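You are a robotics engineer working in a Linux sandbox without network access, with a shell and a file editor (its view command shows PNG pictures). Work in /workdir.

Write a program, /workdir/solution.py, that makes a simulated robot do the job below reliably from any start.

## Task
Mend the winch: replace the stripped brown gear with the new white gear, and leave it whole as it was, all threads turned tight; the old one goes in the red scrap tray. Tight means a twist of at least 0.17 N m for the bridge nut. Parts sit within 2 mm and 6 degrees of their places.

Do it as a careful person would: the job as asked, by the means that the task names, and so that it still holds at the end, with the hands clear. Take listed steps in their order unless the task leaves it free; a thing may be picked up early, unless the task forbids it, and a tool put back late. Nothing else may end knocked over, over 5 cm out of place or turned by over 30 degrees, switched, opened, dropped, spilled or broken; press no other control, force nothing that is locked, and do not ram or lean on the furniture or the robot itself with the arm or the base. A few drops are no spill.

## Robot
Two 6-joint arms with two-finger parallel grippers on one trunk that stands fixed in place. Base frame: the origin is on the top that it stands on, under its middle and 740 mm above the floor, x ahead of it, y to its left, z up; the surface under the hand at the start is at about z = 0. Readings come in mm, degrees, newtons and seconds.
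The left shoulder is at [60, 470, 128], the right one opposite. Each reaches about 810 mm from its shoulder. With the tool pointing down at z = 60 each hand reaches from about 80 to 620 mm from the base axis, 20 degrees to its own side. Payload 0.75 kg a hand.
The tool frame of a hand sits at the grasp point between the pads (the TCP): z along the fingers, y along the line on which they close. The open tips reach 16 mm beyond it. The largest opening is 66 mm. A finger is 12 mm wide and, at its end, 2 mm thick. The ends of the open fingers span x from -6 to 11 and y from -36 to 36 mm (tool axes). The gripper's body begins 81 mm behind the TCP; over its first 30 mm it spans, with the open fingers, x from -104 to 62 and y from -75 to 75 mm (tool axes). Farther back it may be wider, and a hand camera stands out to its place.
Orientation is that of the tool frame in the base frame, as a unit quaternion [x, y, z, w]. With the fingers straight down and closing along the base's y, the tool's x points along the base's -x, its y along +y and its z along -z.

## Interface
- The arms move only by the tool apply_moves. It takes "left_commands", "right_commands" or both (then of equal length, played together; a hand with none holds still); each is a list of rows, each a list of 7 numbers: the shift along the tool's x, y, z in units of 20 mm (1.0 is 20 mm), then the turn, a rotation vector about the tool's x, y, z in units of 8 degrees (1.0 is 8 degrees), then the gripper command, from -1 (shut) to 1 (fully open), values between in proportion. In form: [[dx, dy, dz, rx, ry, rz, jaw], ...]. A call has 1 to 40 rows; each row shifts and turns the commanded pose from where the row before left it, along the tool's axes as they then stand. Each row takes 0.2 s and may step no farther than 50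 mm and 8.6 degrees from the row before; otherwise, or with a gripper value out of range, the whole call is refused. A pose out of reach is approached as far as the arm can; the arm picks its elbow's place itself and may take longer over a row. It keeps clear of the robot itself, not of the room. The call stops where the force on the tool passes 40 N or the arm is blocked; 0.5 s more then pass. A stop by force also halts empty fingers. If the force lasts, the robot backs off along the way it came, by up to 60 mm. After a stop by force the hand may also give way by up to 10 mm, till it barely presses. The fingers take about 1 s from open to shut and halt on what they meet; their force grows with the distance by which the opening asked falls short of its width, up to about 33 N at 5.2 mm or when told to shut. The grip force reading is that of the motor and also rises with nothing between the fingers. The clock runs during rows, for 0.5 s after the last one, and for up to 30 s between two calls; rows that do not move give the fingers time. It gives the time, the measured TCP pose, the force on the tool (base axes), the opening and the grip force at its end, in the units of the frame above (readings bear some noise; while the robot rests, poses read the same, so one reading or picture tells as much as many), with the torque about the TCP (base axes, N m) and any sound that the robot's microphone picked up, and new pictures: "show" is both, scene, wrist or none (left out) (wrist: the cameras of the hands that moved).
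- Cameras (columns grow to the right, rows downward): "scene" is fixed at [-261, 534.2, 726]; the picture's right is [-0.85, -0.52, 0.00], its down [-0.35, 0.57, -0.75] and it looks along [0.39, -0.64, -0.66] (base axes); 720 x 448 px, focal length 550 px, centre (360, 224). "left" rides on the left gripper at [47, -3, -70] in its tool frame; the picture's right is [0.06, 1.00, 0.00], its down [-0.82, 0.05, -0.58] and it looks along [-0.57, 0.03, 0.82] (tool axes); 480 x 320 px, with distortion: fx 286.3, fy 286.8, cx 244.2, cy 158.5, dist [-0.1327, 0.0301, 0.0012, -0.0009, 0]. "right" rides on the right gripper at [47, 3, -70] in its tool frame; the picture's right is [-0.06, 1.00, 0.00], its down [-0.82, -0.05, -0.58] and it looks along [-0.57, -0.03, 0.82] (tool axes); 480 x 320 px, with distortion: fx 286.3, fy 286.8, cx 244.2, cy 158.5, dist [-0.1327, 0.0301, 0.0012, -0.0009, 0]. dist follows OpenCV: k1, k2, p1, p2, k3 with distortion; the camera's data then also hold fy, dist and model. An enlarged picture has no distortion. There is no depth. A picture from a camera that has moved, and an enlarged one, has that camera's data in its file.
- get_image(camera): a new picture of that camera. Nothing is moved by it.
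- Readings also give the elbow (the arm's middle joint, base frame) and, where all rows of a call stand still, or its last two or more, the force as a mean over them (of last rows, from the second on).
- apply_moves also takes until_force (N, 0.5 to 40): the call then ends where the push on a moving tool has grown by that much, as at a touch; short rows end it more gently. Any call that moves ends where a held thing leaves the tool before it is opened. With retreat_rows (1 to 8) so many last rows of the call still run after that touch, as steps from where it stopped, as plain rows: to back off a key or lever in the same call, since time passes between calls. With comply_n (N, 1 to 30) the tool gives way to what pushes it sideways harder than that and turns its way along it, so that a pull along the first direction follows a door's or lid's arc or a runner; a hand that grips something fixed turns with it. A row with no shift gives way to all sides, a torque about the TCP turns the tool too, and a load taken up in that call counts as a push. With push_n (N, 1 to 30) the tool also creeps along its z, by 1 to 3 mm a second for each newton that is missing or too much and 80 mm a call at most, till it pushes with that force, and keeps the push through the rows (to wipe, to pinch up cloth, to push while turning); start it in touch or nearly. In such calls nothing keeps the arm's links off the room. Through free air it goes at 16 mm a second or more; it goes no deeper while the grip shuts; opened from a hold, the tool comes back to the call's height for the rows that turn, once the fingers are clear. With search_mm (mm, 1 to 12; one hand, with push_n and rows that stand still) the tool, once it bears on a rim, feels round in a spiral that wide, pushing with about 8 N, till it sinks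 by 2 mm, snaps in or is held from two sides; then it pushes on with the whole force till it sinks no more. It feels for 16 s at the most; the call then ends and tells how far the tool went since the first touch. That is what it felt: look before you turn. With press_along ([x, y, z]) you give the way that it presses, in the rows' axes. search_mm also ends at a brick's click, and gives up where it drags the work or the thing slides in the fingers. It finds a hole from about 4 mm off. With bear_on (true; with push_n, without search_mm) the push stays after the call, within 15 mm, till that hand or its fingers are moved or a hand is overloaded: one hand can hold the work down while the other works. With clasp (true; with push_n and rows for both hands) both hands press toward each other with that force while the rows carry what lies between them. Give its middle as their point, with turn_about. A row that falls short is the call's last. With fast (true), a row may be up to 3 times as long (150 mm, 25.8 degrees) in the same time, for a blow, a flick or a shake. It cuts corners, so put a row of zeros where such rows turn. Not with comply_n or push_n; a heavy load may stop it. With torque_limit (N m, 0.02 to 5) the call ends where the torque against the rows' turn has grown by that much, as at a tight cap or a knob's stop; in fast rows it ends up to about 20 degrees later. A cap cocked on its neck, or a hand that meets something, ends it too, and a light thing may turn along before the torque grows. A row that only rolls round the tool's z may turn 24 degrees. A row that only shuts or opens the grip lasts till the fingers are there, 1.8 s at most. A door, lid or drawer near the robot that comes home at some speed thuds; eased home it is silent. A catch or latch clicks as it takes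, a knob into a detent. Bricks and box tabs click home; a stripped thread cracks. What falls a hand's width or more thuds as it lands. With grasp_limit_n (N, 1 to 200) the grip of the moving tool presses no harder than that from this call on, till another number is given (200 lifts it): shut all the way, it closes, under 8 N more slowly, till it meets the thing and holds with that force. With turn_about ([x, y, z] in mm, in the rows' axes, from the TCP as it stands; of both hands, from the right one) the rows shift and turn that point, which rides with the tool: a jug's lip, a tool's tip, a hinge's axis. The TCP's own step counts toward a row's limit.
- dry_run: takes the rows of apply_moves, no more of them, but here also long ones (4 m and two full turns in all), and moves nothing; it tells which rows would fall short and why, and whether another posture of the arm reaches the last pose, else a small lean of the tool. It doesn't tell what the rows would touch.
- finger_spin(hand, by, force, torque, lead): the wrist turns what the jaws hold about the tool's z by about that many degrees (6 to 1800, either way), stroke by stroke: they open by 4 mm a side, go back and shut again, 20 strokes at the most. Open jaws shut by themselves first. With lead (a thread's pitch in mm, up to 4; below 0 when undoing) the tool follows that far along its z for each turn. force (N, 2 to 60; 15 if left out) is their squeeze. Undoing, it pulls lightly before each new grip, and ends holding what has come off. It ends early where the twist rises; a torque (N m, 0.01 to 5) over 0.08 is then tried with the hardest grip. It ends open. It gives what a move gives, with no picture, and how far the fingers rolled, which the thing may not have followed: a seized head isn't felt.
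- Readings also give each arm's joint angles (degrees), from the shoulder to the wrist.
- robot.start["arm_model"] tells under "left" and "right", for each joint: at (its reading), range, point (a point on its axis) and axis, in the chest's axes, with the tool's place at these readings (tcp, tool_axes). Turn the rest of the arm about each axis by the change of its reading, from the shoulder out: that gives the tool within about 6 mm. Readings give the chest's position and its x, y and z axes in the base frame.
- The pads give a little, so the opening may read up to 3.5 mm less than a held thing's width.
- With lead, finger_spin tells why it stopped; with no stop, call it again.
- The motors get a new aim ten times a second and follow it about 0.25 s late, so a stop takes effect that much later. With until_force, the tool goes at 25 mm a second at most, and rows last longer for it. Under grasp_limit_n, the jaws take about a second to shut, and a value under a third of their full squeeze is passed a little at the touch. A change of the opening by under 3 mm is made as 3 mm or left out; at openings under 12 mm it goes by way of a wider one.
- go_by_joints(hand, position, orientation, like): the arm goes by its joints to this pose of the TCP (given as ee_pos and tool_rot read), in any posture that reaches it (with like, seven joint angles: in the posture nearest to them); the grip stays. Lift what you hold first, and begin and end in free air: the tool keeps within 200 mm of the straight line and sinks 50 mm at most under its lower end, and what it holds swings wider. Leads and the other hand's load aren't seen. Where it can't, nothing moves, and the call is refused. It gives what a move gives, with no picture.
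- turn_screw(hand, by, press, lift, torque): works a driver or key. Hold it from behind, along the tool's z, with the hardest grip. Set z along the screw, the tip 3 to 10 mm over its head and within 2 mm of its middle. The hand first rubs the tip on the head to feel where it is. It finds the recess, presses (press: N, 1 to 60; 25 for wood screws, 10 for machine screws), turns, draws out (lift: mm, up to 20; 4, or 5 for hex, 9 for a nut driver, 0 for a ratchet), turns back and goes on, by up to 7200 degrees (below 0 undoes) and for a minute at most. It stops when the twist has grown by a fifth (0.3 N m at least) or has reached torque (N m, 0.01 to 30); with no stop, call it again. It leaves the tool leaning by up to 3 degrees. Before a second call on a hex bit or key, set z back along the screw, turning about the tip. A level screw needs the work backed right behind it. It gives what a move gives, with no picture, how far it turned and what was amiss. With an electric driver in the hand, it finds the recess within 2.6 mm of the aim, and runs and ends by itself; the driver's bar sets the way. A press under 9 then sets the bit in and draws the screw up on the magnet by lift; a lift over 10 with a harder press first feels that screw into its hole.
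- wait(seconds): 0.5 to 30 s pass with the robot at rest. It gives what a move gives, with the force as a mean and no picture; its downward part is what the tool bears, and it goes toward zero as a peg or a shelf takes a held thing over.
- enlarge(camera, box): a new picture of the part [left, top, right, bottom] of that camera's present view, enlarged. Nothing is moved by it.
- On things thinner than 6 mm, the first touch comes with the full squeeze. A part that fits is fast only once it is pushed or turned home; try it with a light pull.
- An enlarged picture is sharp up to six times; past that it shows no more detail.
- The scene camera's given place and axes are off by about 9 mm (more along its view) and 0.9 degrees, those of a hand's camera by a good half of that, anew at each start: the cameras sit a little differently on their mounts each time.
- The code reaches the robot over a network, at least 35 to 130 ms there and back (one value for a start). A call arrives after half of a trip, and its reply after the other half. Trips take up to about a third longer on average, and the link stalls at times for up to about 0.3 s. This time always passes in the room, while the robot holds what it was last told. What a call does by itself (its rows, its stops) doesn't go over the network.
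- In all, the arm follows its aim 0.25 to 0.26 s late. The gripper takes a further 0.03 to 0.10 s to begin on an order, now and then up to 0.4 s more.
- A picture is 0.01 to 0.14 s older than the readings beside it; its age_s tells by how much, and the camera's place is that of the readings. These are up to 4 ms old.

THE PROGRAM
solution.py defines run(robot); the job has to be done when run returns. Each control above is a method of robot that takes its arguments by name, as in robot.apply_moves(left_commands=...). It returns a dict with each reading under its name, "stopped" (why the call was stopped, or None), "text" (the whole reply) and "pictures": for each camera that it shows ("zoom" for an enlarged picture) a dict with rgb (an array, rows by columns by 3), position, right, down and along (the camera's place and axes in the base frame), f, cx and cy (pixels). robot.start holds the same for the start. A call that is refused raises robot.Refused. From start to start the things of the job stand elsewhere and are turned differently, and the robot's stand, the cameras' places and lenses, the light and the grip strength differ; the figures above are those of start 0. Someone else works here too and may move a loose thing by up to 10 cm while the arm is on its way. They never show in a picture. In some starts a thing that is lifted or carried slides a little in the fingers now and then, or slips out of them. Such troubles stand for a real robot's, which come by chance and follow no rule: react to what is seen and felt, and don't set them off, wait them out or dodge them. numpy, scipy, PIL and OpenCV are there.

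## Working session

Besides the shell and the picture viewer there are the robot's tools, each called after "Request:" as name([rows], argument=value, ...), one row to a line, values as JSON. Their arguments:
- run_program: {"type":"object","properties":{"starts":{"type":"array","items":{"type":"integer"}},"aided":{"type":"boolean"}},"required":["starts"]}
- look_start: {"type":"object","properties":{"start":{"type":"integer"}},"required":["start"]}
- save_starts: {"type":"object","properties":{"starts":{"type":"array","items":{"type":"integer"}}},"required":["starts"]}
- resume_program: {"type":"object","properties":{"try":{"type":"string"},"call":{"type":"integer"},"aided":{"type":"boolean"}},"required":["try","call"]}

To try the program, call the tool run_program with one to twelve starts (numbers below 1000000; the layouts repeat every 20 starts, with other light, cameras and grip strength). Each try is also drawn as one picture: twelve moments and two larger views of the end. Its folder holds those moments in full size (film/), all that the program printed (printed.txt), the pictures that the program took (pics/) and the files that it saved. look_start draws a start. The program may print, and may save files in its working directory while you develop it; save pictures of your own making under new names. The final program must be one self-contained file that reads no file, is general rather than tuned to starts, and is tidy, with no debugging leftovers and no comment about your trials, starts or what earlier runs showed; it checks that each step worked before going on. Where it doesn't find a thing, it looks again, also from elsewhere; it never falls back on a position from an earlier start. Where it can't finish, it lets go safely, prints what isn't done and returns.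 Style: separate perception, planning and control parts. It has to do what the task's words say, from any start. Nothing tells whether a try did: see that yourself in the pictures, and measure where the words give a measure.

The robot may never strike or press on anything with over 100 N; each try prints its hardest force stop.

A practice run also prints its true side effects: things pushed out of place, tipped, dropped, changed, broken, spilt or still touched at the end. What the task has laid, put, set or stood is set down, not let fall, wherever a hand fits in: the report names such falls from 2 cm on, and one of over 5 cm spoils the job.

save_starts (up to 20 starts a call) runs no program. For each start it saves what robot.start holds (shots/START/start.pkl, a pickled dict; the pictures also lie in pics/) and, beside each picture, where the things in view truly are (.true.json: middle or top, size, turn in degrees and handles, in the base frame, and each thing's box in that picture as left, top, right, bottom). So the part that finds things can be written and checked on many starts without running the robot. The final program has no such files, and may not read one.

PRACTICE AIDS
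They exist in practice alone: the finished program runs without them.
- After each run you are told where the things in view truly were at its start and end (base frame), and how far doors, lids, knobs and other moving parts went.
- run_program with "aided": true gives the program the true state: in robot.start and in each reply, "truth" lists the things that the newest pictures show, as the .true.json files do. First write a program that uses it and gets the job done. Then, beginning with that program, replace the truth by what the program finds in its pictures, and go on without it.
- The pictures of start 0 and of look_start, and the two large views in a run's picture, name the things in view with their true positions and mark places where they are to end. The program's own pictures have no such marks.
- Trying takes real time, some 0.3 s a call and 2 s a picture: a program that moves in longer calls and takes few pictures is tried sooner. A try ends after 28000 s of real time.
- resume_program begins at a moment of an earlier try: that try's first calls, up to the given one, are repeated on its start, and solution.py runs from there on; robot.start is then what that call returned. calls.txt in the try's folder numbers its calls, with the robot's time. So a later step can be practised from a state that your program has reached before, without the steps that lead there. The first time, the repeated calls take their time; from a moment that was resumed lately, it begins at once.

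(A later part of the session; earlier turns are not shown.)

```bash
cd /workdir && cat dev/build.sh; cat src/30_vision* src/40_plan*
```

```text
#!/bin/bash
# usage: build.sh [tail.py ...]
cd /workdir; cat src/[0-9]*.py "$@" > solution.py; python3 -m py_compile solution.py && wc -l solution.py

# ============================================================================
# Perception: pictures, and the fitting of shapes to their edges
# ============================================================================

def camera_pose(data):
    axes = np.c_[data["right"], data["down"], data["along"]]
    return pose(data["position"], Rotation.from_matrix(axes).as_matrix())


class Picture:
    """A picture with its lens. Points are given in the camera's frame."""

    def __init__(self, data):
        self.rgb = np.asarray(data["rgb"]).astype(np.float32)
        self.smooth = cv2.GaussianBlur(self.rgb, (0, 0), 0.7)
        self.size = np.array(self.rgb.shape[1::-1])
        self.focal = np.array([data["f"], data.get("fy", data["f"])], float)
        self.centre = np.array([data["cx"], data["cy"]], float) - 0.5
        self.distortion = np.array(data.get("dist", np.zeros(5)), float)
        self.covered = np.zeros(self.rgb.shape[:2], np.uint8)

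    def project(self, points):
        plane = points[..., :2] / np.maximum(points[..., 2:], 1.0)
        x, y = plane[..., 0], plane[..., 1]
        k1, k2, p1, p2, k3 = self.distortion
        r2 = np.minimum(x * x + y * y, 2.0)
        gain = 1 + r2 * (k1 + r2 * (k2 + r2 * k3))
        bent = np.stack([x * gain + 2 * p1 * x * y + p2 * (r2 + 2 * x * x),
                         y * gain + p1 * (r2 + 2 * y * y) + 2 * p2 * x * y], -1)
        return bent * self.focal + self.centre

    def rays(self, pixels):
        pixels = np.asarray(pixels, float)
        rays = np.concatenate([(pixels - self.centre) / self.focal, np.ones_like(pixels[..., :1])], -1)
        if self.distortion.any():
            for _ in range(8):
                rays[..., :2] += (pixels - self.project(rays)) / self.focal
        return unit(rays)

    def shows(self, pixels, margin=2):
        """Which pixels lie in the picture and are not covered by the fingers."""
        inside = ((pixels >= margin) & (pixels <= self.size - 1 - margin)).all(-1)
        index = np.clip(np.rint(pixels), 0, self.size - 1).astype(int)
        return inside & (self.covered[index[..., 1], index[..., 0]] == 0)

    def cover(self, lumps):
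        """Mark as covered what lies behind these convex lumps."""
        for lump in lumps:
            a, b = np.triu_indices(len(lump), 1)
            points = (lump[a] + np.linspace(0, 1, 12)[:, None, None] * (lump[b] - lump[a])).reshape(-1, 3)
            points = points[(points[:, 2] > 8) & (np.linalg.norm(points[:, :2], axis=1) < 1.4 * points[:, 2])]
            if len(points) > 2:
                cv2.fillConvexPoly(self.covered, cv2.convexHull(np.rint(self.project(points)).astype(np.int32)), 1)
        self.covered = cv2.dilate(self.covered, np.ones((5, 5), np.uint8))

    def sample(self, pixels, image=None):
        """Values at a two-dimensional array of pixels."""
        image = self.smooth if image is None else image
        return cv2.remap(image, pixels.astype(np.float32), None, cv2.INTER_LINEAR, borderMode=cv2.BORDER_REPLICATE)


def cast(bodies, rays):
    """Distance to and colour of what each ray from the camera meets first.

    A body is a pair: its solids and its pose in the camera's frame.
    """
    depth = np.full(len(rays), np.inf)
    colour = np.tile(np.array(TABLE, float), (len(rays), 1))
    for solids, frame in bodies:
        eye, local = inverse(frame)[:3, 3], rays @ frame[:3, :3]
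        for solid in solids:
            distance = solid.hit(eye, local)
            nearer = distance < depth
            if nearer.any():
                depth[nearer], colour[nearer] = distance[nearer], solid.colour
    return depth, colour


class Outline:
    """The edge points of a body that a picture should show, with the colour step across each."""

    def __init__(self, picture, solids, frame, others=()):
        eye = inverse(frame)[:3, 3]
        pieces = [(p, t, np.full(len(p), i)) for i, solid in enumerate(solids) for p, t in solid.edges(eye)]
        points, along, owner = (np.concatenate(part) for part in zip(*pieces))
        seen = carry(frame, points)
        pixels = picture.project(seen)
        tangent = picture.project(carry(frame, points + 0.2 * along)) - pixels
        normal = unit(tangent)[:, ::-1] * [1, -1]
        bodies = [(solids, frame), *others]
        distance = np.linalg.norm(seen, axis=1)
        keep = (seen[:, 2] > 20) & picture.shows(pixels) & (cast(bodies, unit(seen))[0] > distance - 0.3)
        keep &= np.linalg.norm(tangent, axis=1) * distance > 0.05 * picture.focal[0]
        aside = normal * (0.7 * picture.focal[0] / distance)[:, None]
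        before, after = (cast(bodies, picture.rays(pixels + side * aside))[1] for side in (-1, 1))
        self.points, self.pixels, self.normal, self.owner = points[keep], pixels[keep], normal[keep], owner[keep]
        self.step = np.log((after[keep] + 15) / (before[keep] + 15))
        self.scale = picture.focal[0] / np.median(distance)

    def response(self, gradient):
        """How well relative colour gradients (point, place, channel) agree with the expected steps."""
        step_light = self.step.mean(1)
        step_hue = self.step - step_light[:, None]
        size = np.linalg.norm(step_hue, axis=1)
        light = gradient.mean(-1)
        hue = np.einsum("npc,nc->np", gradient, unit(step_hue))
        signed = light * np.sign(step_light)[:, None]
        light = np.where((np.abs(step_light) > 0.9)[:, None], np.maximum(signed, 0), np.abs(light))
        trust = np.clip(size / 0.4, 0, 1)[:, None]
        return np.maximum(0, 1.5 * trust * hue + (1 - 0.6 * trust) * light)

    def profiles(self, picture, reach):
        """Edge response along each point's normal, at whole pixels from -reach to reach."""
        offsets = np.arange(-reach - 1, reach + 2)
        line = self.pixels[:, None] + offsets[None, :, None] * self.normal[:, None]
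        tangent = self.normal[:, None, ::-1] * [1, -1]
        colours = sum(picture.sample(line + k * tangent) for k in (-1.2, 0, 1.2)) / 3
        level = cv2.blur(colours, (7, 1), borderType=cv2.BORDER_REPLICATE)[:, 1:-1] + 20
        response = self.response((colours[:, 2:] - colours[:, :-2]) / level)
        return response * picture.shows(line[:, 1:-1], 1)


def edge_peaks(response, count=4):
    """Places (in pixels from the middle) and strengths of the best few maxima of each profile."""
    left, middle, right = response[:, :-2], response[:, 1:-1], response[:, 2:]
    peaks = np.where((middle >= left) & (middle > right) & (left > 0) & (right > 0), middle, 0)
    order = np.argsort(-peaks, axis=1)[:, :count]
    left, middle, right, peaks = (np.take_along_axis(a, order, 1) for a in (left, middle, right, peaks))
    fine = 0.5 * (right - left) / np.maximum(2 * middle - left - right, 1e-6)
    return order + 1 - response.shape[1] // 2 + np.clip(fine, -0.5, 0.5), peaks


class Fit:
    """The pose of a body that best explains a picture's edges.

    The guess may be wrong by a shift and a turn in the axes of pivot, with the spreads in sigma.
    support is the share of the expected edge points that were found; covariance is the doubt that is left.
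    """

    def __init__(self, picture, solids, guess, pivot, sigma, others=(), search=True):
        self.picture, self.solids, self.guess, self.pivot, self.others = picture, solids, guess, pivot, others
        self.sigma = np.array(sigma, float)
        self.twist, self.covariance = np.zeros(6), np.diag(self.sigma ** 2)
        self.support, self.count = 0.0, 0
        for breadth in (1.0, 0.35) if search else ():
            self.search(breadth)
        for widths in ((2.5, 1.8, 1.3), (1.5, 1.0, 0.8, 0.7)):
            self.refine(widths)

    def moved(self, twist):
        return self.pivot @ twisted(np.eye(4), twist) @ inverse(self.pivot) @ self.guess

    @property
    def frame(self):
        return self.moved(self.twist)

    def linearise(self):
        """The outline at the present pose, and how far each part of a twist moves its points."""
        self.outline = outline = Outline(self.picture, self.solids, self.frame, self.others)
        self.count = len(outline.points)
        moves = [self.picture.project(carry(self.moved(self.twist + 0.05 * e), outline.points)) - outline.pixels
                 for e in np.eye(6)]
        return outline, np.einsum("kni,ni->nk", np.array(moves), outline.normal) / 0.05

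    def search(self, breadth):
        """Move to the best of many random twists, narrowing in on it."""
        outline, slope = self.linearise()
        if self.count < 12:
            return
        spread = breadth * self.sigma
        reach = int(np.clip(2.6 * np.percentile(np.linalg.norm(slope * spread, axis=1), 80), 5, 70))
        response = outline.profiles(self.picture, reach)
        response = (response / (response + 0.12)).astype(np.float32)
        rows = np.arange(self.count)[::max(1, self.count // 220)]
        random = np.random.default_rng(0)
        best = np.zeros((1, 6))
        for share in (1.0, 0.5, 0.3, 0.15, 0.08):
            blur = max(0.7, 0.1 * share * reach)
            table = cv2.GaussianBlur(cv2.dilate(response, np.ones((1, 2 * int(blur / 2) + 1))), (0, 1), blur)
            trials = best[random.integers(len(best), size=2500)] + random.normal(size=(2500, 6)) * spread * share
            trials[:len(best)] = best
            place = np.clip(np.rint(trials @ slope[rows].T).astype(int) + reach, 0, 2 * reach)
            score = table[rows, place].mean(1) - 0.003 * (((trials + self.twist) / self.sigma) ** 2).sum(1)
            best = trials[np.argsort(-score)[:max(1, int(60 * share))]]
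        self.twist = self.twist + best[0]

    def refine(self, widths):
        """Least squares on the nearest strong edges, with a window that narrows."""
        outline, slope = self.linearise()
        if self.count < 12:
            self.support = 0.0
            return
        places, strengths = edge_peaks(outline.profiles(self.picture, 7))
        strengths = strengths ** 2 / (strengths ** 2 + 0.07 ** 2)
        change, rows = np.zeros(6), np.arange(self.count)
        for width in np.repeat(widths, 2):
            misfit = places - (slope @ change)[:, None]
            merit = strengths * np.exp(-0.5 * (misfit / width) ** 2)
            choice = merit.argmax(1)
            weight = merit[rows, choice]
            information = (slope.T * weight) @ slope + np.diag(self.sigma ** -2.0)
            pull = slope.T @ (weight * misfit[rows, choice]) - (self.twist + change) / self.sigma ** 2
            change = change + np.linalg.solve(information, pull)
        self.twist = self.twist + change
        self.covariance = np.linalg.inv(information)
        self.weight, self.misfit = weight, misfit[rows, choice]
        self.support = float(np.mean(weight > 0.15))



# ============================================================================
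# Perception: the table from above, and things on it by their colour and size
# ============================================================================

CELL = 3.0
CELLS = np.stack(np.meshgrid(np.arange(-130, 630, CELL), np.arange(-620, 620, CELL), indexing="ij"), -1)


def cell_values(grid, points):
    """The values of a grid under these points."""
    index = np.clip(np.rint((points[..., :2] - CELLS[0, 0]) / CELL).astype(int), 0, np.array(grid.shape) - 1)
    return grid[index[..., 0], index[..., 1]]


def gap_to(points, frame, length, breadth):
    """How far points lie outside a rectangle that is long in the frame's y, or a disc if length is 0."""
    local = np.abs((points[..., :2] - frame[:2, 3]) @ turn(EZ * yaw_of(frame))[:2, :2])
    if not length:
        return np.linalg.norm(local, axis=-1) - breadth / 2
    outside = local - [breadth / 2, length / 2]
    return np.linalg.norm(np.maximum(outside, 0), axis=-1) + np.minimum(outside.max(-1), 0)


def gaps_from(mask):
    """The distance of each cell from the marked cells; it is below 0 inside them."""
    outside, inside = (cv2.distanceTransform(m.astype(np.uint8), cv2.DIST_L2, 5) for m in (~mask, mask))
    return CELL * (np.minimum(outside, 300) - inside)


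def colour_logs(picture):
    """For each pixel the logarithms of red over green, of blue over green, and of its brightness."""
    logs = np.log(cv2.GaussianBlur(picture.rgb, (0, 0), 1.0) + 12)
    return np.dstack([logs[..., 0] - logs[..., 1], logs[..., 2] - logs[..., 1], logs.mean(2)])


def table_tone(pictures):
    """The colour that the table has for a camera."""
    logs = np.concatenate([colour_logs(picture)[picture.covered == 0] for picture in pictures])
    red, blue, light = logs.T
    tan = logs[(light > 4.5) & (np.abs(red - 0.08) < 0.12) & (blue > -0.4) & (blue < -0.05)]
    return np.array([np.median(tan[:, 0]), np.percentile(tan[:, 1], 35), np.median(tan[:, 2])])


def colour_classes(picture, table):
    red, blue, light = np.moveaxis(colour_logs(picture) - table, -1, 0)
    red, blue = (hue / np.clip(-table[1] / 0.18, 0.7, 1.2) for hue in (red, blue))
    neutral = (np.abs(red + 0.04) < 0.11) & (blue > 0.06) & (blue < 0.25)
    return {"table": (np.abs(red) < 0.07) & (np.abs(blue + 0.01) < 0.07) & (light > -1.3),
            "red": (red > 0.3) & (blue > -0.25), "green": (red < -0.2) & (blue < 0.1),
            "yellow": blue < -0.35, "blue": (blue > 0.22) & (red < -0.08),
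            "brown": (red > 0.04) & (red < 0.3) & (blue < -0.06) & (blue > -0.35),
            "grey": neutral, "white": neutral & (light > -0.9), "black": (neutral & (light < -0.45)) | (light < -1.5)}


class View:
    """A picture of a hand's camera, with the readings that go with it."""

    def __init__(self, arm):
        self.arm, self.picture, self.reading, self.jacobian = arm, arm.picture(), arm.reading, arm.jacobian
        self.held = [(arm.held.solids, arm.mount @ arm.held.in_hand)] if arm.held else []
        self.classes = None

    @property
    def tool(self):
        return twisted(self.reading, self.arm.error.twist(self.reading, self.jacobian))

    @property
    def lens(self):
        """The change from the base's frame to the camera's."""
        return self.arm.mount @ inverse(self.tool)

    def plan(self, tone, height):
        """Which cells show that colour at that height, and which cells are seen at all."""
        self.classes = self.classes or colour_classes(self.picture, self.arm.table_tone)
        points = carry(self.lens, np.dstack([CELLS, np.full(CELLS.shape[:2], height)]))
        pixels = self.picture.project(points)
        seen = self.picture.shows(pixels) & (np.linalg.norm(points[..., :2], axis=-1) < 1.3 * points[..., 2])
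        if self.held:
            seen[seen] = np.isinf(cast(self.held, unit(points[seen]))[0])
        return self.picture.sample(pixels, self.classes[tone].astype(np.float32)) * seen, seen.astype(np.float32)


def shapes_in(view, tone, length, breadth, height, allowed=True, count=3):
    """The likeliest places of a disc or rectangle of one colour: pairs of a score up to 1 and a frame."""
    values, seen = view.plan(tone, height)
    around = -1.2 * values - 0.3 * (seen - values - view.plan("table", height)[0])
    reach = int(np.hypot(length, breadth) / 2 / CELL) + 6
    offsets = CELL * (np.stack(np.mgrid[:2 * reach + 1, :2 * reach + 1], -1) - reach)
    yaws, scores = np.arange(0, 180, 5) if length else [0], []
    for yaw in yaws:
        gap, score = gap_to(offsets, upright((0, 0, 0), yaw), length, breadth), 0
        for grid, zone in ((values, gap < 0), (around, (gap > 4) & (gap < 14))):
            total, share = (cv2.filter2D(g, -1, np.float32(zone / zone.sum()), borderType=cv2.BORDER_CONSTANT)
                            for g in (grid, seen))
            score = score + total / (0.8 * share + 0.2)
        scores.append(score)
    best, found = np.max(scores, 0) * allowed, []
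    for _ in range(count):
        cell = np.unravel_index(best.argmax(), best.shape)
        if best[cell] < 0.15:
            break
        found.append((float(best[cell]), upright([*CELLS[cell], 0], yaws[np.argmax([s[cell] for s in scores])])))
        best = best * (np.linalg.norm(CELLS - CELLS[cell], axis=-1) > max(breadth, 0.2 * length))
    return found
```

```bash
cd /workdir && cat src/50_world* src/60_planning*
```

```text
# ============================================================================
# Perception: where the winch, the tray and the parts are
# ============================================================================

BASE, BASE_MIDDLE, TRAY = (200, 100), pose((12.75, 0, 0)), (140, 110)


class World:
    """What is believed about the things on the table."""

    def __init__(self, shoulders):
        self.winch, self.tray, self.fixed, self.parts = None, None, frame_solids(), make_parts()
        self.off_robot = np.linalg.norm(CELLS, axis=-1) > 60
        for shoulder in shoulders:
            self.off_robot &= np.linalg.norm(CELLS - shoulder[:2], axis=-1) > 105
        self.in_reach = np.min([np.linalg.norm(CELLS - shoulder[:2], axis=-1) for shoulder in shoulders], 0) < 580
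        self.bare = np.zeros(CELLS.shape[:2], bool)
        self.tall_gap = np.full(CELLS.shape[:2], 300.0)
        for part in self.parts.values():
            part.fitted = part.name != "white gear"

    def seat(self, part):
        return self.winch @ part.seat

    def winch_solids(self, without=None):
        """The winch as it stands, in its own frame."""
        return self.fixed + [Placed(solid, part.seat if self.winch is None else inverse(self.winch) @ part.frame)
                             for part in self.parts.values() if part.fitted and part is not without
                             for solid in part.solids]

    def base_gap(self, points):
        return gap_to(points, self.winch @ BASE_MIDDLE, BASE[0] + 20, BASE[1])

    def free_gap(self, without=None):
        """The distance of each cell from the nearest thing."""
        gap = np.minimum(gaps_from(~self.bare), self.base_gap(CELLS))
        if self.tray is not None:
            gap = np.minimum(gap, gap_to(CELLS, self.tray, *TRAY))
        for part in self.parts.values():
            if part is not without and part.frame is not None and not part.fitted:
                gap = np.minimum(gap, gap_to(CELLS, part.frame, part.length, part.breadth))
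        return gap

    def calibrate(self, arm):
        """Find from the fingers how the camera sits on the hand."""
        picture = arm.picture()
        picture.covered[:] = 0
        fit = Fit(picture, fingers(arm.opening), arm.mount, arm.mount @ pose(TIP), [6, 6, 6, 0.4, 0.4, 0.4])
        if fit.support > 0.75:
            arm.mount, arm.calibrated = fit.frame, True

    def find_winch(self, views):
        """Place the winch by all the views that show it, and let them teach the arms."""
        sightings = []
        for view in views:
            guesses = [view.lens @ frame @ upright((0, 0, 0), yaw) @ inverse(BASE_MIDDLE)
                       for _, frame in shapes_in(view, "blue", *BASE, 30, count=1) for yaw in (0, 180)]
            fits = [Fit(view.picture, self.winch_solids(), guess, guess, [7, 9, 5, 2.5, 2.5, 4]) for guess in guesses]
            fit = max(fits, key=lambda fit: fit.support, default=None)
            if fit and fit.support > 0.72 and fit.count > 330:
                sightings.append((view, fit, inverse(view.lens) @ fit.frame))
        if not sightings:
            return False
        likeliest = max(sightings, key=lambda sighting: sighting[1].support * sighting[1].count)[2]
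        sightings = [(view, fit, inverse(fit.frame) @ view.arm.mount) for view, fit, frame in sightings
                     if np.linalg.norm(twist_between(frame, likeliest) / [130, 130, 90, 30, 30, 30]) < 1]

        def misfit(place):
            winch = upright([*place[:2], 0], place[2])
            return np.concatenate([twist_between(view.reading, winch @ tool) / [8, 8, 8, 3, 3, 4]
                                   for view, _, tool in sightings])

        place = least_squares(misfit, [*likeliest[:2, 3], yaw_of(likeliest)]).x
        self.winch = upright([*place[:2], 0], place[2])
        for view, fit, tool in sightings:
            view.arm.error.learn(view.reading, view.jacobian, self.winch @ tool, np.diag([2, 2, 2, 0.5, 0.5, 0.3]) ** 2)
        for part in self.parts.values():
            part.frame = self.seat(part) if part.fitted else None
        for view in views:
            if view not in [sighting[0] for sighting in sightings]:
                self.sight_winch(view, 0.72)
        return True

    def map_table(self, views):
        """Mark what is bare table, and what is large enough to be tall."""
        bare, seen = (sum(grids) for grids in zip(*(view.plan("table", 0) for view in views)))
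        specks, lumps = (cv2.getStructuringElement(cv2.MORPH_ELLIPSE, (size, size)) for size in (3, 25))
        taken = cv2.morphologyEx((bare < np.maximum(0.6, 0.3 * seen)).astype(np.uint8), cv2.MORPH_OPEN, specks) > 0
        self.bare = ~taken & self.off_robot
        taken &= (seen > 0) & (self.base_gap(CELLS) > 15) & (np.linalg.norm(CELLS, axis=-1) > 120)
        if self.tray is not None:
            taken &= gap_to(CELLS, self.tray, *TRAY) > 15
        self.tall_gap = gaps_from(cv2.morphologyEx(taken.astype(np.uint8), cv2.MORPH_OPEN, lumps) > 0)

    def find_tray(self, views):
        """Place the tray by the view that shows it best."""
        found = [shape for view in views for shape in shapes_in(view, "red", *TRAY, 20, count=1)]
        score, frame = max(found, key=lambda shape: shape[0], default=(0, None))
        if score > 0.55:
            self.tray = frame
        return score > 0.55

    def sight_winch(self, view, support=0.58):
        """Correct the belief about the tool's pose by the winch."""
        arm, lens = view.arm, view.lens
        sigma = np.maximum(arm.error.spread(view.reading, view.jacobian), [2.5, 2.5, 2.5, 0.8, 0.8, 0.8])
        fit = Fit(view.picture, self.winch_solids(), lens @ self.winch, lens @ pose(view.tool[:3, 3]), sigma, view.held)
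        if fit.support < support or fit.count < 40:
            return False
        arm.error.learn(view.reading, view.jacobian, self.winch @ inverse(fit.frame) @ arm.mount, fit.covariance)
        return True

    def sight_held(self, view):
        """Correct the belief about how the part lies in the fingers; only plain evidence shows that it has slid."""
        arm, part = view.arm, view.arm.held
        winch = [(self.winch_solids(), view.lens @ self.winch)]
        fit, slid = (Fit(view.picture, part.solids, arm.mount @ part.gripped, arm.mount @ pose(TIP), sigma, winch)
                     for sigma in ([0.8, 0.3, 0.8, 0.3, 0.3, 0.5], [3, 0.5, 3, 1, 6, 1]))
        if slid.support > max(0.6, fit.support + 0.12):
            fit, part.gripped = slid, inverse(arm.mount) @ slid.frame
        if fit.support > 0.5:
            part.in_hand = inverse(arm.mount) @ fit.frame
            view.held = [(part.solids, fit.frame)]
        return fit.support > 0.5

    def fit_part(self, view, part, frame, sigma):
        """Fit a part near this frame; gives the support and the better frame."""
        lens = view.lens
        winch = [(self.winch_solids(without=part), lens @ self.winch)]
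        fit = Fit(view.picture, part.solids, lens @ frame, lens @ frame, sigma, winch)
        return fit.support * min(1.0, fit.count / 30), inverse(lens) @ fit.frame

    def sight_fitted(self, view, part):
        """Look for a part on its pins, and see how high it sits."""
        seat = self.seat(part)
        support, frame = self.fit_part(view, part, shifted(seat, 3 * EZ), [0.6, 0.6, 4, 0.7, 0.7, 0.5])
        if support > 0.62:
            part.frame, part.fitted = shifted(seat, max(frame[2, 3] - seat[2, 3], 0) * EZ), True
        return support > 0.62

    def sight_loose(self, view, part):
        """Correct the belief about a part that is near where it was."""
        support, frame = self.fit_part(view, part, part.frame, [3, 3, 2, 0.7, 0.7, 1.5])
        if support > 0.6:
            part.frame = frame
        return support > 0.6

    def likely_places(self, views, part):
        """Where the part's colour and size show on the table: pairs of a score and a frame, the best first."""
        allowed = self.off_robot & (self.base_gap(CELLS) > 0) & (self.tall_gap > -10) & self.in_reach
        for other in self.parts.values():
            if other is not part and other.frame is not None and other.tone == part.tone:
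                allowed &= gap_to(CELLS, other.frame, other.length, other.breadth) > 0
        found = [shape for view in views for shape in shapes_in(view, part.tone, part.length, part.breadth, 8, allowed)]
        found.sort(key=lambda shape: -shape[0])
        places = []
        while found:
            frame = found[0][1]
            alike = [np.linalg.norm(other[:2, 3] - frame[:2, 3]) < 25 for _, other in found]
            scores = [score for (score, _), same in zip(found, alike) if same][:3]
            places.append((sum(scores) / min(3, len(views)), frame))
            found = [shape for shape, same in zip(found, alike) if not same]
        return sorted(places, key=lambda place: -place[0])

    def find_loose(self, view, part):
        """Look for a part all over a picture."""
        guesses = [frame @ upright((0, 0, 0), yaw) for score, frame in self.likely_places([view], part)
                   for yaw in ((0, 180) if part.length else (0,))]
        fits = [self.fit_part(view, part, guess, [4, 9 if part.length else 4, 3, 1, 1, 3]) for guess in guesses]
        support, frame = max(fits, key=lambda fit: fit[0], default=(0, None))
        if support > 0.62:
            part.frame = frame
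        return support > 0.62


# ============================================================================
# Planning: which arm, which way round, and where to put things
# ============================================================================

CRUISE, HIGH = 148.0, 320.0
STRETCH, EASY_STRETCH = 592.0, 565.0
ROLL_LIMIT, MAST_GAP = 165.0, 150.0
BODY = np.array([(x, y, -81) for x in (-104, -50, 0, 62) for y in (-75, 0, 75)], float)


def above(position, height):
    return np.array([position[0], position[1], height], float)


def stretch_at(arm, position):
    """How far the arm has to stretch to carry something over this place."""
    return arm.stretch(fingers_down(above(position, CRUISE), arm.heading(position)))


def arms_for(arms, *positions):
    """The arms that reach all these places, the one that stretches least first."""
    stretches = {arm: max(stretch_at(arm, position) for position in positions) for arm in arms}
    return sorted((arm for arm in arms if stretches[arm] < STRETCH), key=stretches.get)


def awkwardness(world, arm, tool):
    """A cost for a pose of the tool: its body near the mast or tall things, its wrist far round."""
    body, roll = carry(tool, BODY), abs(arm.roll_at(tool))
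    cost = 2 * max(40 - gap_to(np.zeros(2), tool @ pose((-21, 0, -81)), 150, 166), 0)
    cost += np.maximum(20 - 0.4 * body[:, 2] - cell_values(world.tall_gap, body), 0).max()
    cost += np.maximum(25 - gap_to(body, world.winch, 200, 30), 0).max() * (tool[2, 3] < 35)
    return cost + 0.03 * roll + 100 * (roll > ROLL_LIMIT)


def grasp_on(frame, part, yaw):
    """The tool's pose that takes hold of a part."""
    tool = fingers_down(carry(frame, (0, 0, part.tips)), yaw)
    return tool @ pose((0, 0, -TIP[2]))


def holding(part, frame, yaw):
    """The tool's pose that holds the part at this frame; a round part turns so that the camera looks toward yaw."""
    tool = frame @ inverse(part.in_hand)
    spin = 0 if part.length else yaw - look_of(tool)
    return frame @ upright((0, 0, 0), spin) @ inverse(part.in_hand)


def lookout(arm, aside=400, ahead=230):
    """A pose high over the arm's own side, from which its camera looks across the table."""
    side = np.sign(arm.kinematics.shoulder[1])
    return fingers_down((ahead, side * aside, HIGH), -90 * side)


def yaw_for(world, arm, part, frame):
    """The best way round to hold a part at this frame."""
    if part.length or (world.base_gap(frame[:3, 3]) < 0 and not part.threaded):
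        yaws = yaw_of(frame if part.length else world.winch) + np.array([90, -90])
    else:
        yaws = arm.heading(frame[:3, 3]) + np.arange(-150, 151, 15)
    gap = world.free_gap(without=part)

    def cost(yaw):
        tool = grasp_on(frame, part, yaw)
        tips = carry(tool, [(0, side * (part.width / 2 + 16), 16) for side in (-1, 1)])
        return awkwardness(world, arm, tool) + np.maximum(10 - cell_values(gap, tips), 0).max() * (tips[0, 2] < 30)

    return float(wrapped(min(yaws, key=cost)))


def vantage(world, arm, part, frame, other_side=False):
    """A pose from which the hand's camera has a good view of a part at this frame."""
    yaw = yaw_for(world, arm, part, frame) + 180 * other_side
    poses = [fingers_down(above(frame[:3, 3], CRUISE + rise), yaw) @ pose((back, 0, 0)) for back, rise in ((30, 0), (0, 0))]
    return min(poses, key=lambda tool: awkwardness(world, arm, tool) + 10 * (arm.stretch(tool) > STRETCH))


def stroke_for(world, arm, part):
    """The lowest and highest yaw between which the hand can turn a nut."""
    yaws = arm.heading(world.seat(part)[:3, 3]) + np.arange(-160, 161, 10)
    costs = np.array([awkwardness(world, arm, grasp_on(world.seat(part), part, yaw)) for yaw in yaws])
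    for steps in (24, 20, 16, 12, 8):
        worst = np.array([costs[first:first + steps + 1].max() for first in range(len(yaws) - steps)])
        if worst.min() < 6:
            break
    return yaws[worst.argmin()], yaws[worst.argmin() + steps]


def resting_place(world, arms, part, near):
    """A free place on the table for a part, in reach of all these arms."""
    gap, spans = world.free_gap(without=part), []
    for arm in arms:
        spans.append(np.linalg.norm(CELLS - arm.kinematics.shoulder[:2], axis=-1))
    cost = np.linalg.norm(CELLS - near[:2], axis=-1) + 0.7 * np.max(spans, 0)
    shortfalls = [np.max(spans, 0) - 515, 240 - np.min(spans, 0), MAST_GAP - np.linalg.norm(CELLS, axis=-1),
                  125 - gap_to(CELLS, world.winch, 200, 0), 110 - world.tall_gap, 20 - CELLS[..., 0]]
    cost = cost + 10 * np.maximum(shortfalls, 0).sum(0)
    options = []
    for yaw in yaw_of(world.winch) + np.array([0, 30, -30, 60, -60, 90] if part.length else [0]):
        spine = np.linspace(-0.5, 0.5, 11 if part.length else 1)[:, None] * part.length * turn(EZ * yaw)[:2, 1]
        room = np.min([cell_values(gap, CELLS + offset) for offset in spine], 0) - part.breadth / 2
        total = cost + 6 * np.maximum(38 - room, 0) + 1e4 * (room < 15) + abs(yaw - yaw_of(world.winch))
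        cell = np.unravel_index(total.argmin(), total.shape)
        options.append((total[cell], upright([*CELLS[cell], 0], yaw)))
    total, frame = min(options, key=lambda option: option[0])
    if total > 1e4:
        raise Setback(f"there is no room for the {part.name}")
    return frame


def route(arm, target):
    """Poses that lead up, over all that stands on the table and round the mast, and down to target."""
    tool = arm.tool
    start, end = (above(frame[:3, 3], max(frame[2, 3], CRUISE)) for frame in (tool, target))
    first, last = arm.roll_at(tool), arm.roll_at(target)
    least = min(MAST_GAP, np.linalg.norm(start[:2]), np.linalg.norm(end[:2]))
    poses = [shifted(tool, start - tool[:3, 3])]
    for share in (0.25, 0.5, 0.75):
        point = start + share * (end - start)
        point[:2] *= max(1.0, least / np.linalg.norm(point[:2]))
        poses.append(fingers_down(point, arm.heading(point) + first + share * (last - first)))
    return poses + [shifted(target, end - target[:3, 3]), target]
```

```bash
cd /workdir && cat src/70_arm*
```

```text
# ============================================================================
# Control: one arm, from its joints to moves of its tool
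# ============================================================================

def damped_solve(jacobian, twist):
    """The change of the joints that gives the tool this twist."""
    weights = np.array([1, 1, 1, 3, 3, 3])
    jacobian = jacobian * weights[:, None]
    return np.linalg.solve(jacobian.T @ jacobian + 0.01 * np.eye(6), jacobian.T @ (twist * weights))


def spaced(start, aims):
    """The poses, with more in between wherever a step would be too long for one row."""
    result = []
    for aim in aims:
        twist = twist_between(start, aim)
        count = int(max(np.linalg.norm(twist[:3]) / 48, np.linalg.norm(twist[3:]) / 8.3)) + 1
        result += [twisted(start, twist * (k + 1) / count) for k in range(count)]
        start = aim
    return result


class Kinematics:
    """Forward and inverse kinematics of an arm, in the poses that its motors read."""

    JOINTS = [0, 1, 3, 4, 5, 6]

    def __init__(self, model, chest):
        self.rest = np.array(model["at"])[self.JOINTS]
        self.limits = np.array(model["range"])[self.JOINTS]
        self.points = np.array(model["point"])[self.JOINTS] + chest
        self.axes = unit(np.array(model["axis"])[self.JOINTS])
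        self.tool = pose(np.array(model["tcp"]) + chest, Rotation.from_matrix(np.array(model["tool_axes"]).T).as_matrix())
        self.shoulder, self.sense = self.points[1], np.sign(self.axes[0, 2])

    def forward(self, joints):
        """The tool's pose, and the twist that one degree of each joint gives it."""
        chain, points, axes = np.eye(4), [], []
        for point, axis, rotation in zip(self.points, self.axes, turn(self.axes * (joints - self.rest)[:, None])):
            points.append(carry(chain, point))
            axes.append(chain[:3, :3] @ axis)
            chain = chain @ pose(point - rotation @ point, rotation)
        tool = chain @ self.tool
        return tool, np.hstack([np.radians(np.cross(axes, tool[:3, 3] - np.array(points))), axes]).T

    def solve(self, target, joints):
        """Joint angles near the given ones that bring the tool nearest to target, and the miss in mm."""
        for _ in range(25):
            tool, jacobian = self.forward(joints)
            miss = twist_between(tool, target)
            if np.linalg.norm(miss) < 0.05:
                break
            step = damped_solve(jacobian, miss)
            joints = np.clip(joints + step * min(1, 20 / np.abs(step).max()), *self.limits.T)
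        return joints, float(np.linalg.norm(miss))


class ReadingError:
    """Learns the twist from the tool's pose as read to its true pose, as a Gaussian process.

    It is the sum of joint offsets, a twist that is fixed in the room, one that is fixed in the tool,
    and local parts that fade over a distance.
    """

    JOINTS = np.array([1.2, 0.7, 0.7, 0.7, 0.7, 0.7])
    ROOM = np.diag([10, 10, 7, 2.5, 2.5, 4])
    TOOL = np.array([0.8, 0.8, 0.5, 0.4, 0.4, 0.1])
    LOCAL = ((200, np.diag([1.5, 1.5, 1.5, 0.4, 0.4, 0.4]) ** 2), (30, np.diag([0.5, 0.5, 0.5, 0.1, 0.1, 0.15]) ** 2))
    FLOOR = np.diag([0.2, 0.2, 0.25, 0.2, 0.2, 0.1]) ** 2

    def __init__(self):
        self.readings, self.bases = np.zeros((0, 4, 4)), np.zeros((0, 6, 18))
        self.twists, self.weights, self.gram = np.zeros(0), np.zeros(0), np.zeros((0, 0))

    def basis(self, reading, jacobian):
        return np.hstack([jacobian * self.JOINTS, self.ROOM, np.kron(np.eye(2), reading[:3, :3]) * self.TOOL])

    def kernel(self, reading, jacobian):
        """The covariance of the twist at this reading with those that were seen, and with itself."""
        basis = self.basis(reading, jacobian)
        change = np.concatenate([self.readings, [reading]]) - reading
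        gaps = np.hypot(np.linalg.norm(change[:, :3, 3], axis=1), 50 * np.linalg.norm(change[:, :3, :3], axis=(1, 2)))
        blocks = basis @ np.concatenate([self.bases, [basis]]).transpose(0, 2, 1)
        for length, size in self.LOCAL:
            blocks = blocks + np.exp(-gaps / length)[:, None, None] * size
        return blocks[:-1].transpose(1, 0, 2).reshape(6, -1), blocks[-1]

    def twist(self, reading, jacobian):
        return self.kernel(reading, jacobian)[0] @ self.weights

    def spread(self, reading, jacobian):
        across, own = self.kernel(reading, jacobian)
        return np.sqrt(np.diag(own - across @ np.linalg.solve(self.gram, across.T)))

    def learn(self, reading, jacobian, tool, covariance):
        across, own = self.kernel(reading, jacobian)
        self.gram = np.block([[self.gram, across.T], [across, own + 2 * covariance + self.FLOOR]])
        self.readings = np.concatenate([self.readings, [reading]])
        self.bases = np.concatenate([self.bases, [self.basis(reading, jacobian)]])
        self.twists = np.r_[self.twists, twist_between(reading, tool)]
        self.weights = np.linalg.solve(self.gram, self.twists)


class Lag:
    """Learns the twist from the command to the reading, as a Kalman filter.

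    Its state: a twist of the command that is fixed in the room, the sag of shoulder and elbow under their load,
    the friction by which each joint trails its command, and joint offsets that fade with the way gone.
    lead tells for each joint which way it last went, from -1 to 1.
    """

    FRICTION, LOAD_FRICTION = np.array([0.29, 0, 0.39, 0.11, 0.11, 0.27]), np.array([0, 0.088, 0, 0, 0, 0])
    OFFSET = np.array([0.1, 0.2, 0.25, 0.15, 0.2, 0.15])

    def __init__(self):
        self.state = np.r_[np.zeros(6), -0.15, -0.11, np.ones(6), np.zeros(6)]
        self.covariance = np.diag(np.r_[np.zeros(6), 0.02, 0.04, np.full(6, 0.15), self.OFFSET] ** 2)
        self.place = np.eye(4)

    def band(self, jacobian):
        return self.FRICTION + self.LOAD_FRICTION * np.abs(jacobian[2])

    def basis(self, reading, jacobian, lead):
        room = np.eye(6)
        room[:3, 3:] = np.radians(np.cross(np.eye(3), reading[:3, 3])).T
        gone = np.linalg.norm(twist_between(self.place, reading) / [200, 200, 200, 120, 120, 120])
        fading = np.r_[np.ones(14), np.full(6, np.exp(-gone - 0.01))]
        return np.hstack([room, (jacobian * jacobian[2])[:, 1:3], -jacobian * lead * self.band(jacobian), jacobian]), fading

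    def twist(self, reading, jacobian, lead):
        basis, fading = self.basis(reading, jacobian, lead)
        return basis @ (fading * self.state)

    def learn(self, reading, jacobian, lead, twist, doubt):
        """doubt tells for each joint how far it may have stuck, as a share of its friction."""
        basis, fading = self.basis(reading, jacobian, lead)
        state, covariance = fading * self.state, np.outer(fading, fading) * self.covariance
        covariance[14:, 14:] += np.diag((1 - fading[14:] ** 2) * self.OFFSET ** 2)
        noise = jacobian * (0.04 + doubt * self.band(jacobian))
        gain = np.linalg.solve(basis @ covariance @ basis.T + noise @ noise.T + 1e-3 * np.eye(6), basis @ covariance).T
        self.state, self.covariance = state + gain @ (twist - basis @ state), covariance - gain @ basis @ covariance
        self.place = reading

    def anchor(self, reading, jacobian, lead):
        """The command is not known, and is counted from this reading from now on."""
        self.covariance[:6], self.covariance[:, :6] = 0, 0
        self.covariance[:6, :6] = np.diag([100, 100, 100, 10, 10, 10]) ** 2
        self.learn(reading, jacobian, lead, np.zeros(6), 1.0)


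class Setback(Exception):
    """A step did not work, and may be tried again."""


class Arm:
    """One arm. Targets and the tool's pose are true poses, as far as they are known."""

    OPEN, RUN_UP = 66.0, 1.0

    def __init__(self, robot, side):
        self.robot, self.side = robot, side
        self.kinematics = Kinematics(robot.start["arm_model"][side], np.array(robot.start["chest position"]))
        self.error, self.lag = ReadingError(), Lag()
        self.held, self.table_tone, self.calibrated = None, None, False
        self.take(robot.start)
        self.aim, self.jaw, self.lead = self.reading, 1.0, np.zeros(6)
        self.lag.anchor(self.reading, self.jacobian, self.lead)
        self.mount = inverse(camera_pose(robot.start["pictures"][side])) @ self.reading

    def take(self, reply):
        """Keep the readings of a reply."""
        name = self.side + "_"
        self.reply, self.stopped = reply, reply.get("stopped")
        self.reading = pose(reply[name + "ee_pos"], Rotation.from_quat(reply[name + "tool_rot"]).as_matrix())
        self.joints = np.array(reply[name + "joint angles"])[Kinematics.JOINTS]
        self.jacobian = self.kinematics.forward(self.joints)[1]
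        self.force, self.moment = np.array(reply[name + "force"]), np.array(reply[name + "moment"])
        self.opening = reply[name + "gripper_width"]

    @property
    def tool(self):
        return twisted(self.reading, self.error.twist(self.reading, self.jacobian))

    @property
    def camera(self):
        return self.tool @ inverse(self.mount)

    def heading(self, position):
        """The direction from the shoulder to a place."""
        offset = position - self.kinematics.shoulder
        return float(np.degrees(np.arctan2(offset[1], offset[0])))

    def roll_at(self, tool):
        """How far the wrist is turned from its middle with the tool at this pose."""
        return wrapped(look_of(tool) - self.heading(tool[:3, 3]))

    def reading_for(self, target):
        """The reading at which the tool is truly at target, and the arm's Jacobian there."""
        reading, joints = target, self.joints.copy()
        joints[[0, 5]] = self.kinematics.sense * np.array([self.heading(target[:3, 3]), -self.roll_at(target)])
        for _ in range(2):
            joints = self.kinematics.solve(reading, joints)[0]
            jacobian = self.kinematics.forward(joints)[1]
            reading = twisted(target, -self.error.twist(reading, jacobian))
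        return reading, jacobian

    def stretch(self, target):
        """The distance from shoulder to wrist with the tool at target."""
        wrist = carry(inverse(self.kinematics.tool), self.kinematics.points[4])
        return float(np.linalg.norm(carry(self.reading_for(target)[0], wrist) - self.kinematics.shoulder))

    def send(self, aims, rest=1, **options):
        """Command these poses, one a row. Tells whether the arm got to the end."""
        rows = []
        for aim in aims:
            change, self.aim = inverse(self.aim) @ aim, aim
            rows.append([*map(float, change[:3, 3] / 20), *map(float, turn_of(change[:3, :3]) / 8), self.jaw])
        rows += [[0.0] * 6 + [self.jaw]] * rest
        arrived = True
        while rows and arrived:
            batch, rows = rows[:40], rows[40:]
            wanted = {key: value for key, value in options.items() if key != "show" or not rows}
            self.take(self.robot.apply_moves(**{self.side + "_commands": batch}, **wanted))
            arrived = not self.stopped and "out of reach" not in self.reply["text"]
        if not arrived:
            self.aim = self.reading
            self.lag.anchor(self.reading, self.jacobian, self.lead)
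        if self.held and self.opening < self.held.width - 9:
            part, self.held = self.held, None
            part.frame = upright(above(carry(self.tool, part.in_hand[:3, 3]), 0), yaw_of(self.tool @ part.in_hand))
            raise Setback(f"the {part.name} slipped out of the fingers")
        return arrived

    def follow(self, legs, free=True, **options):
        """Go along straight legs, each a reading and the mm a row. Free moves teach the lag."""
        here, joints, aims, run = self.reading, self.joints, [], np.zeros(6)
        for goal, step in legs:
            twist = twist_between(here, goal)
            count = int(max(np.linalg.norm(twist[:3]) / step, np.linalg.norm(twist[3:]) / min(6, step))) + 1
            for _ in range(count):
                here = twisted(here, twist / count)
                jacobian = self.kinematics.forward(joints)[1]
                change = damped_solve(jacobian, twist / count)
                joints, run = joints + change, np.where(run * change > 0, run, 0) + change
                self.lead = np.clip(0.7 * self.lead + change / 0.08, -1, 1)
                aims.append(twisted(here, -self.lag.twist(here, jacobian, self.lead)))
        arrived = self.send(spaced(self.aim, aims), **options)
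        if arrived and free:
            doubt = np.where(np.abs(run) < 0.6, 0.8, 0.15 if step < 10 else 0.5)
            self.lag.learn(self.reading, self.jacobian, self.lead, twist_between(self.aim, self.reading), doubt)
        return arrived

    def glide(self, *targets, step=35, **options):
        return self.follow([(self.reading_for(target)[0], step) for target in targets], **options)

    def settle(self, target, **options):
        """Come down on target with a run-up in every joint, as small steps would stick and jump."""
        reading, jacobian = self.reading_for(target)
        rise = damped_solve(jacobian, np.r_[8 * EZ, np.zeros(3)])
        run_up = np.where(rise < -0.1, -1, 1) * np.maximum(np.abs(rise), self.RUN_UP)
        return self.follow([(twisted(reading, jacobian @ run_up), 30), (reading, 6)], **options)

    def set_jaws(self, opening, **options):
        self.jaw = float(np.clip(2 * opening / self.OPEN - 1, -1, 1))
        self.send([], rest=2, **options)

    def roll(self, angle, rise=0.0, step=22.0, **options):
        """Turn the wrist alone, counterclockwise as seen from above. Gives how far it went."""
        shares, before = np.linspace(0, 1, int(abs(angle) / step) + 2)[1:], self.joints[5]
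        self.send([self.aim @ upright((0, 0, -rise * share), -angle * share) for share in shares], **options)
        return self.kinematics.sense * (before - self.joints[5])

    def picture(self):
        """The present picture of the hand's camera."""
        data = (self.reply.get("pictures") or {}).get(self.side)
        if data is None:
            data = self.robot.get_image(camera=self.side)["pictures"][self.side]
        picture = Picture(data)
        picture.cover([carry(self.mount, lump) for lump in finger_bulk(self.opening)])
        return picture
```

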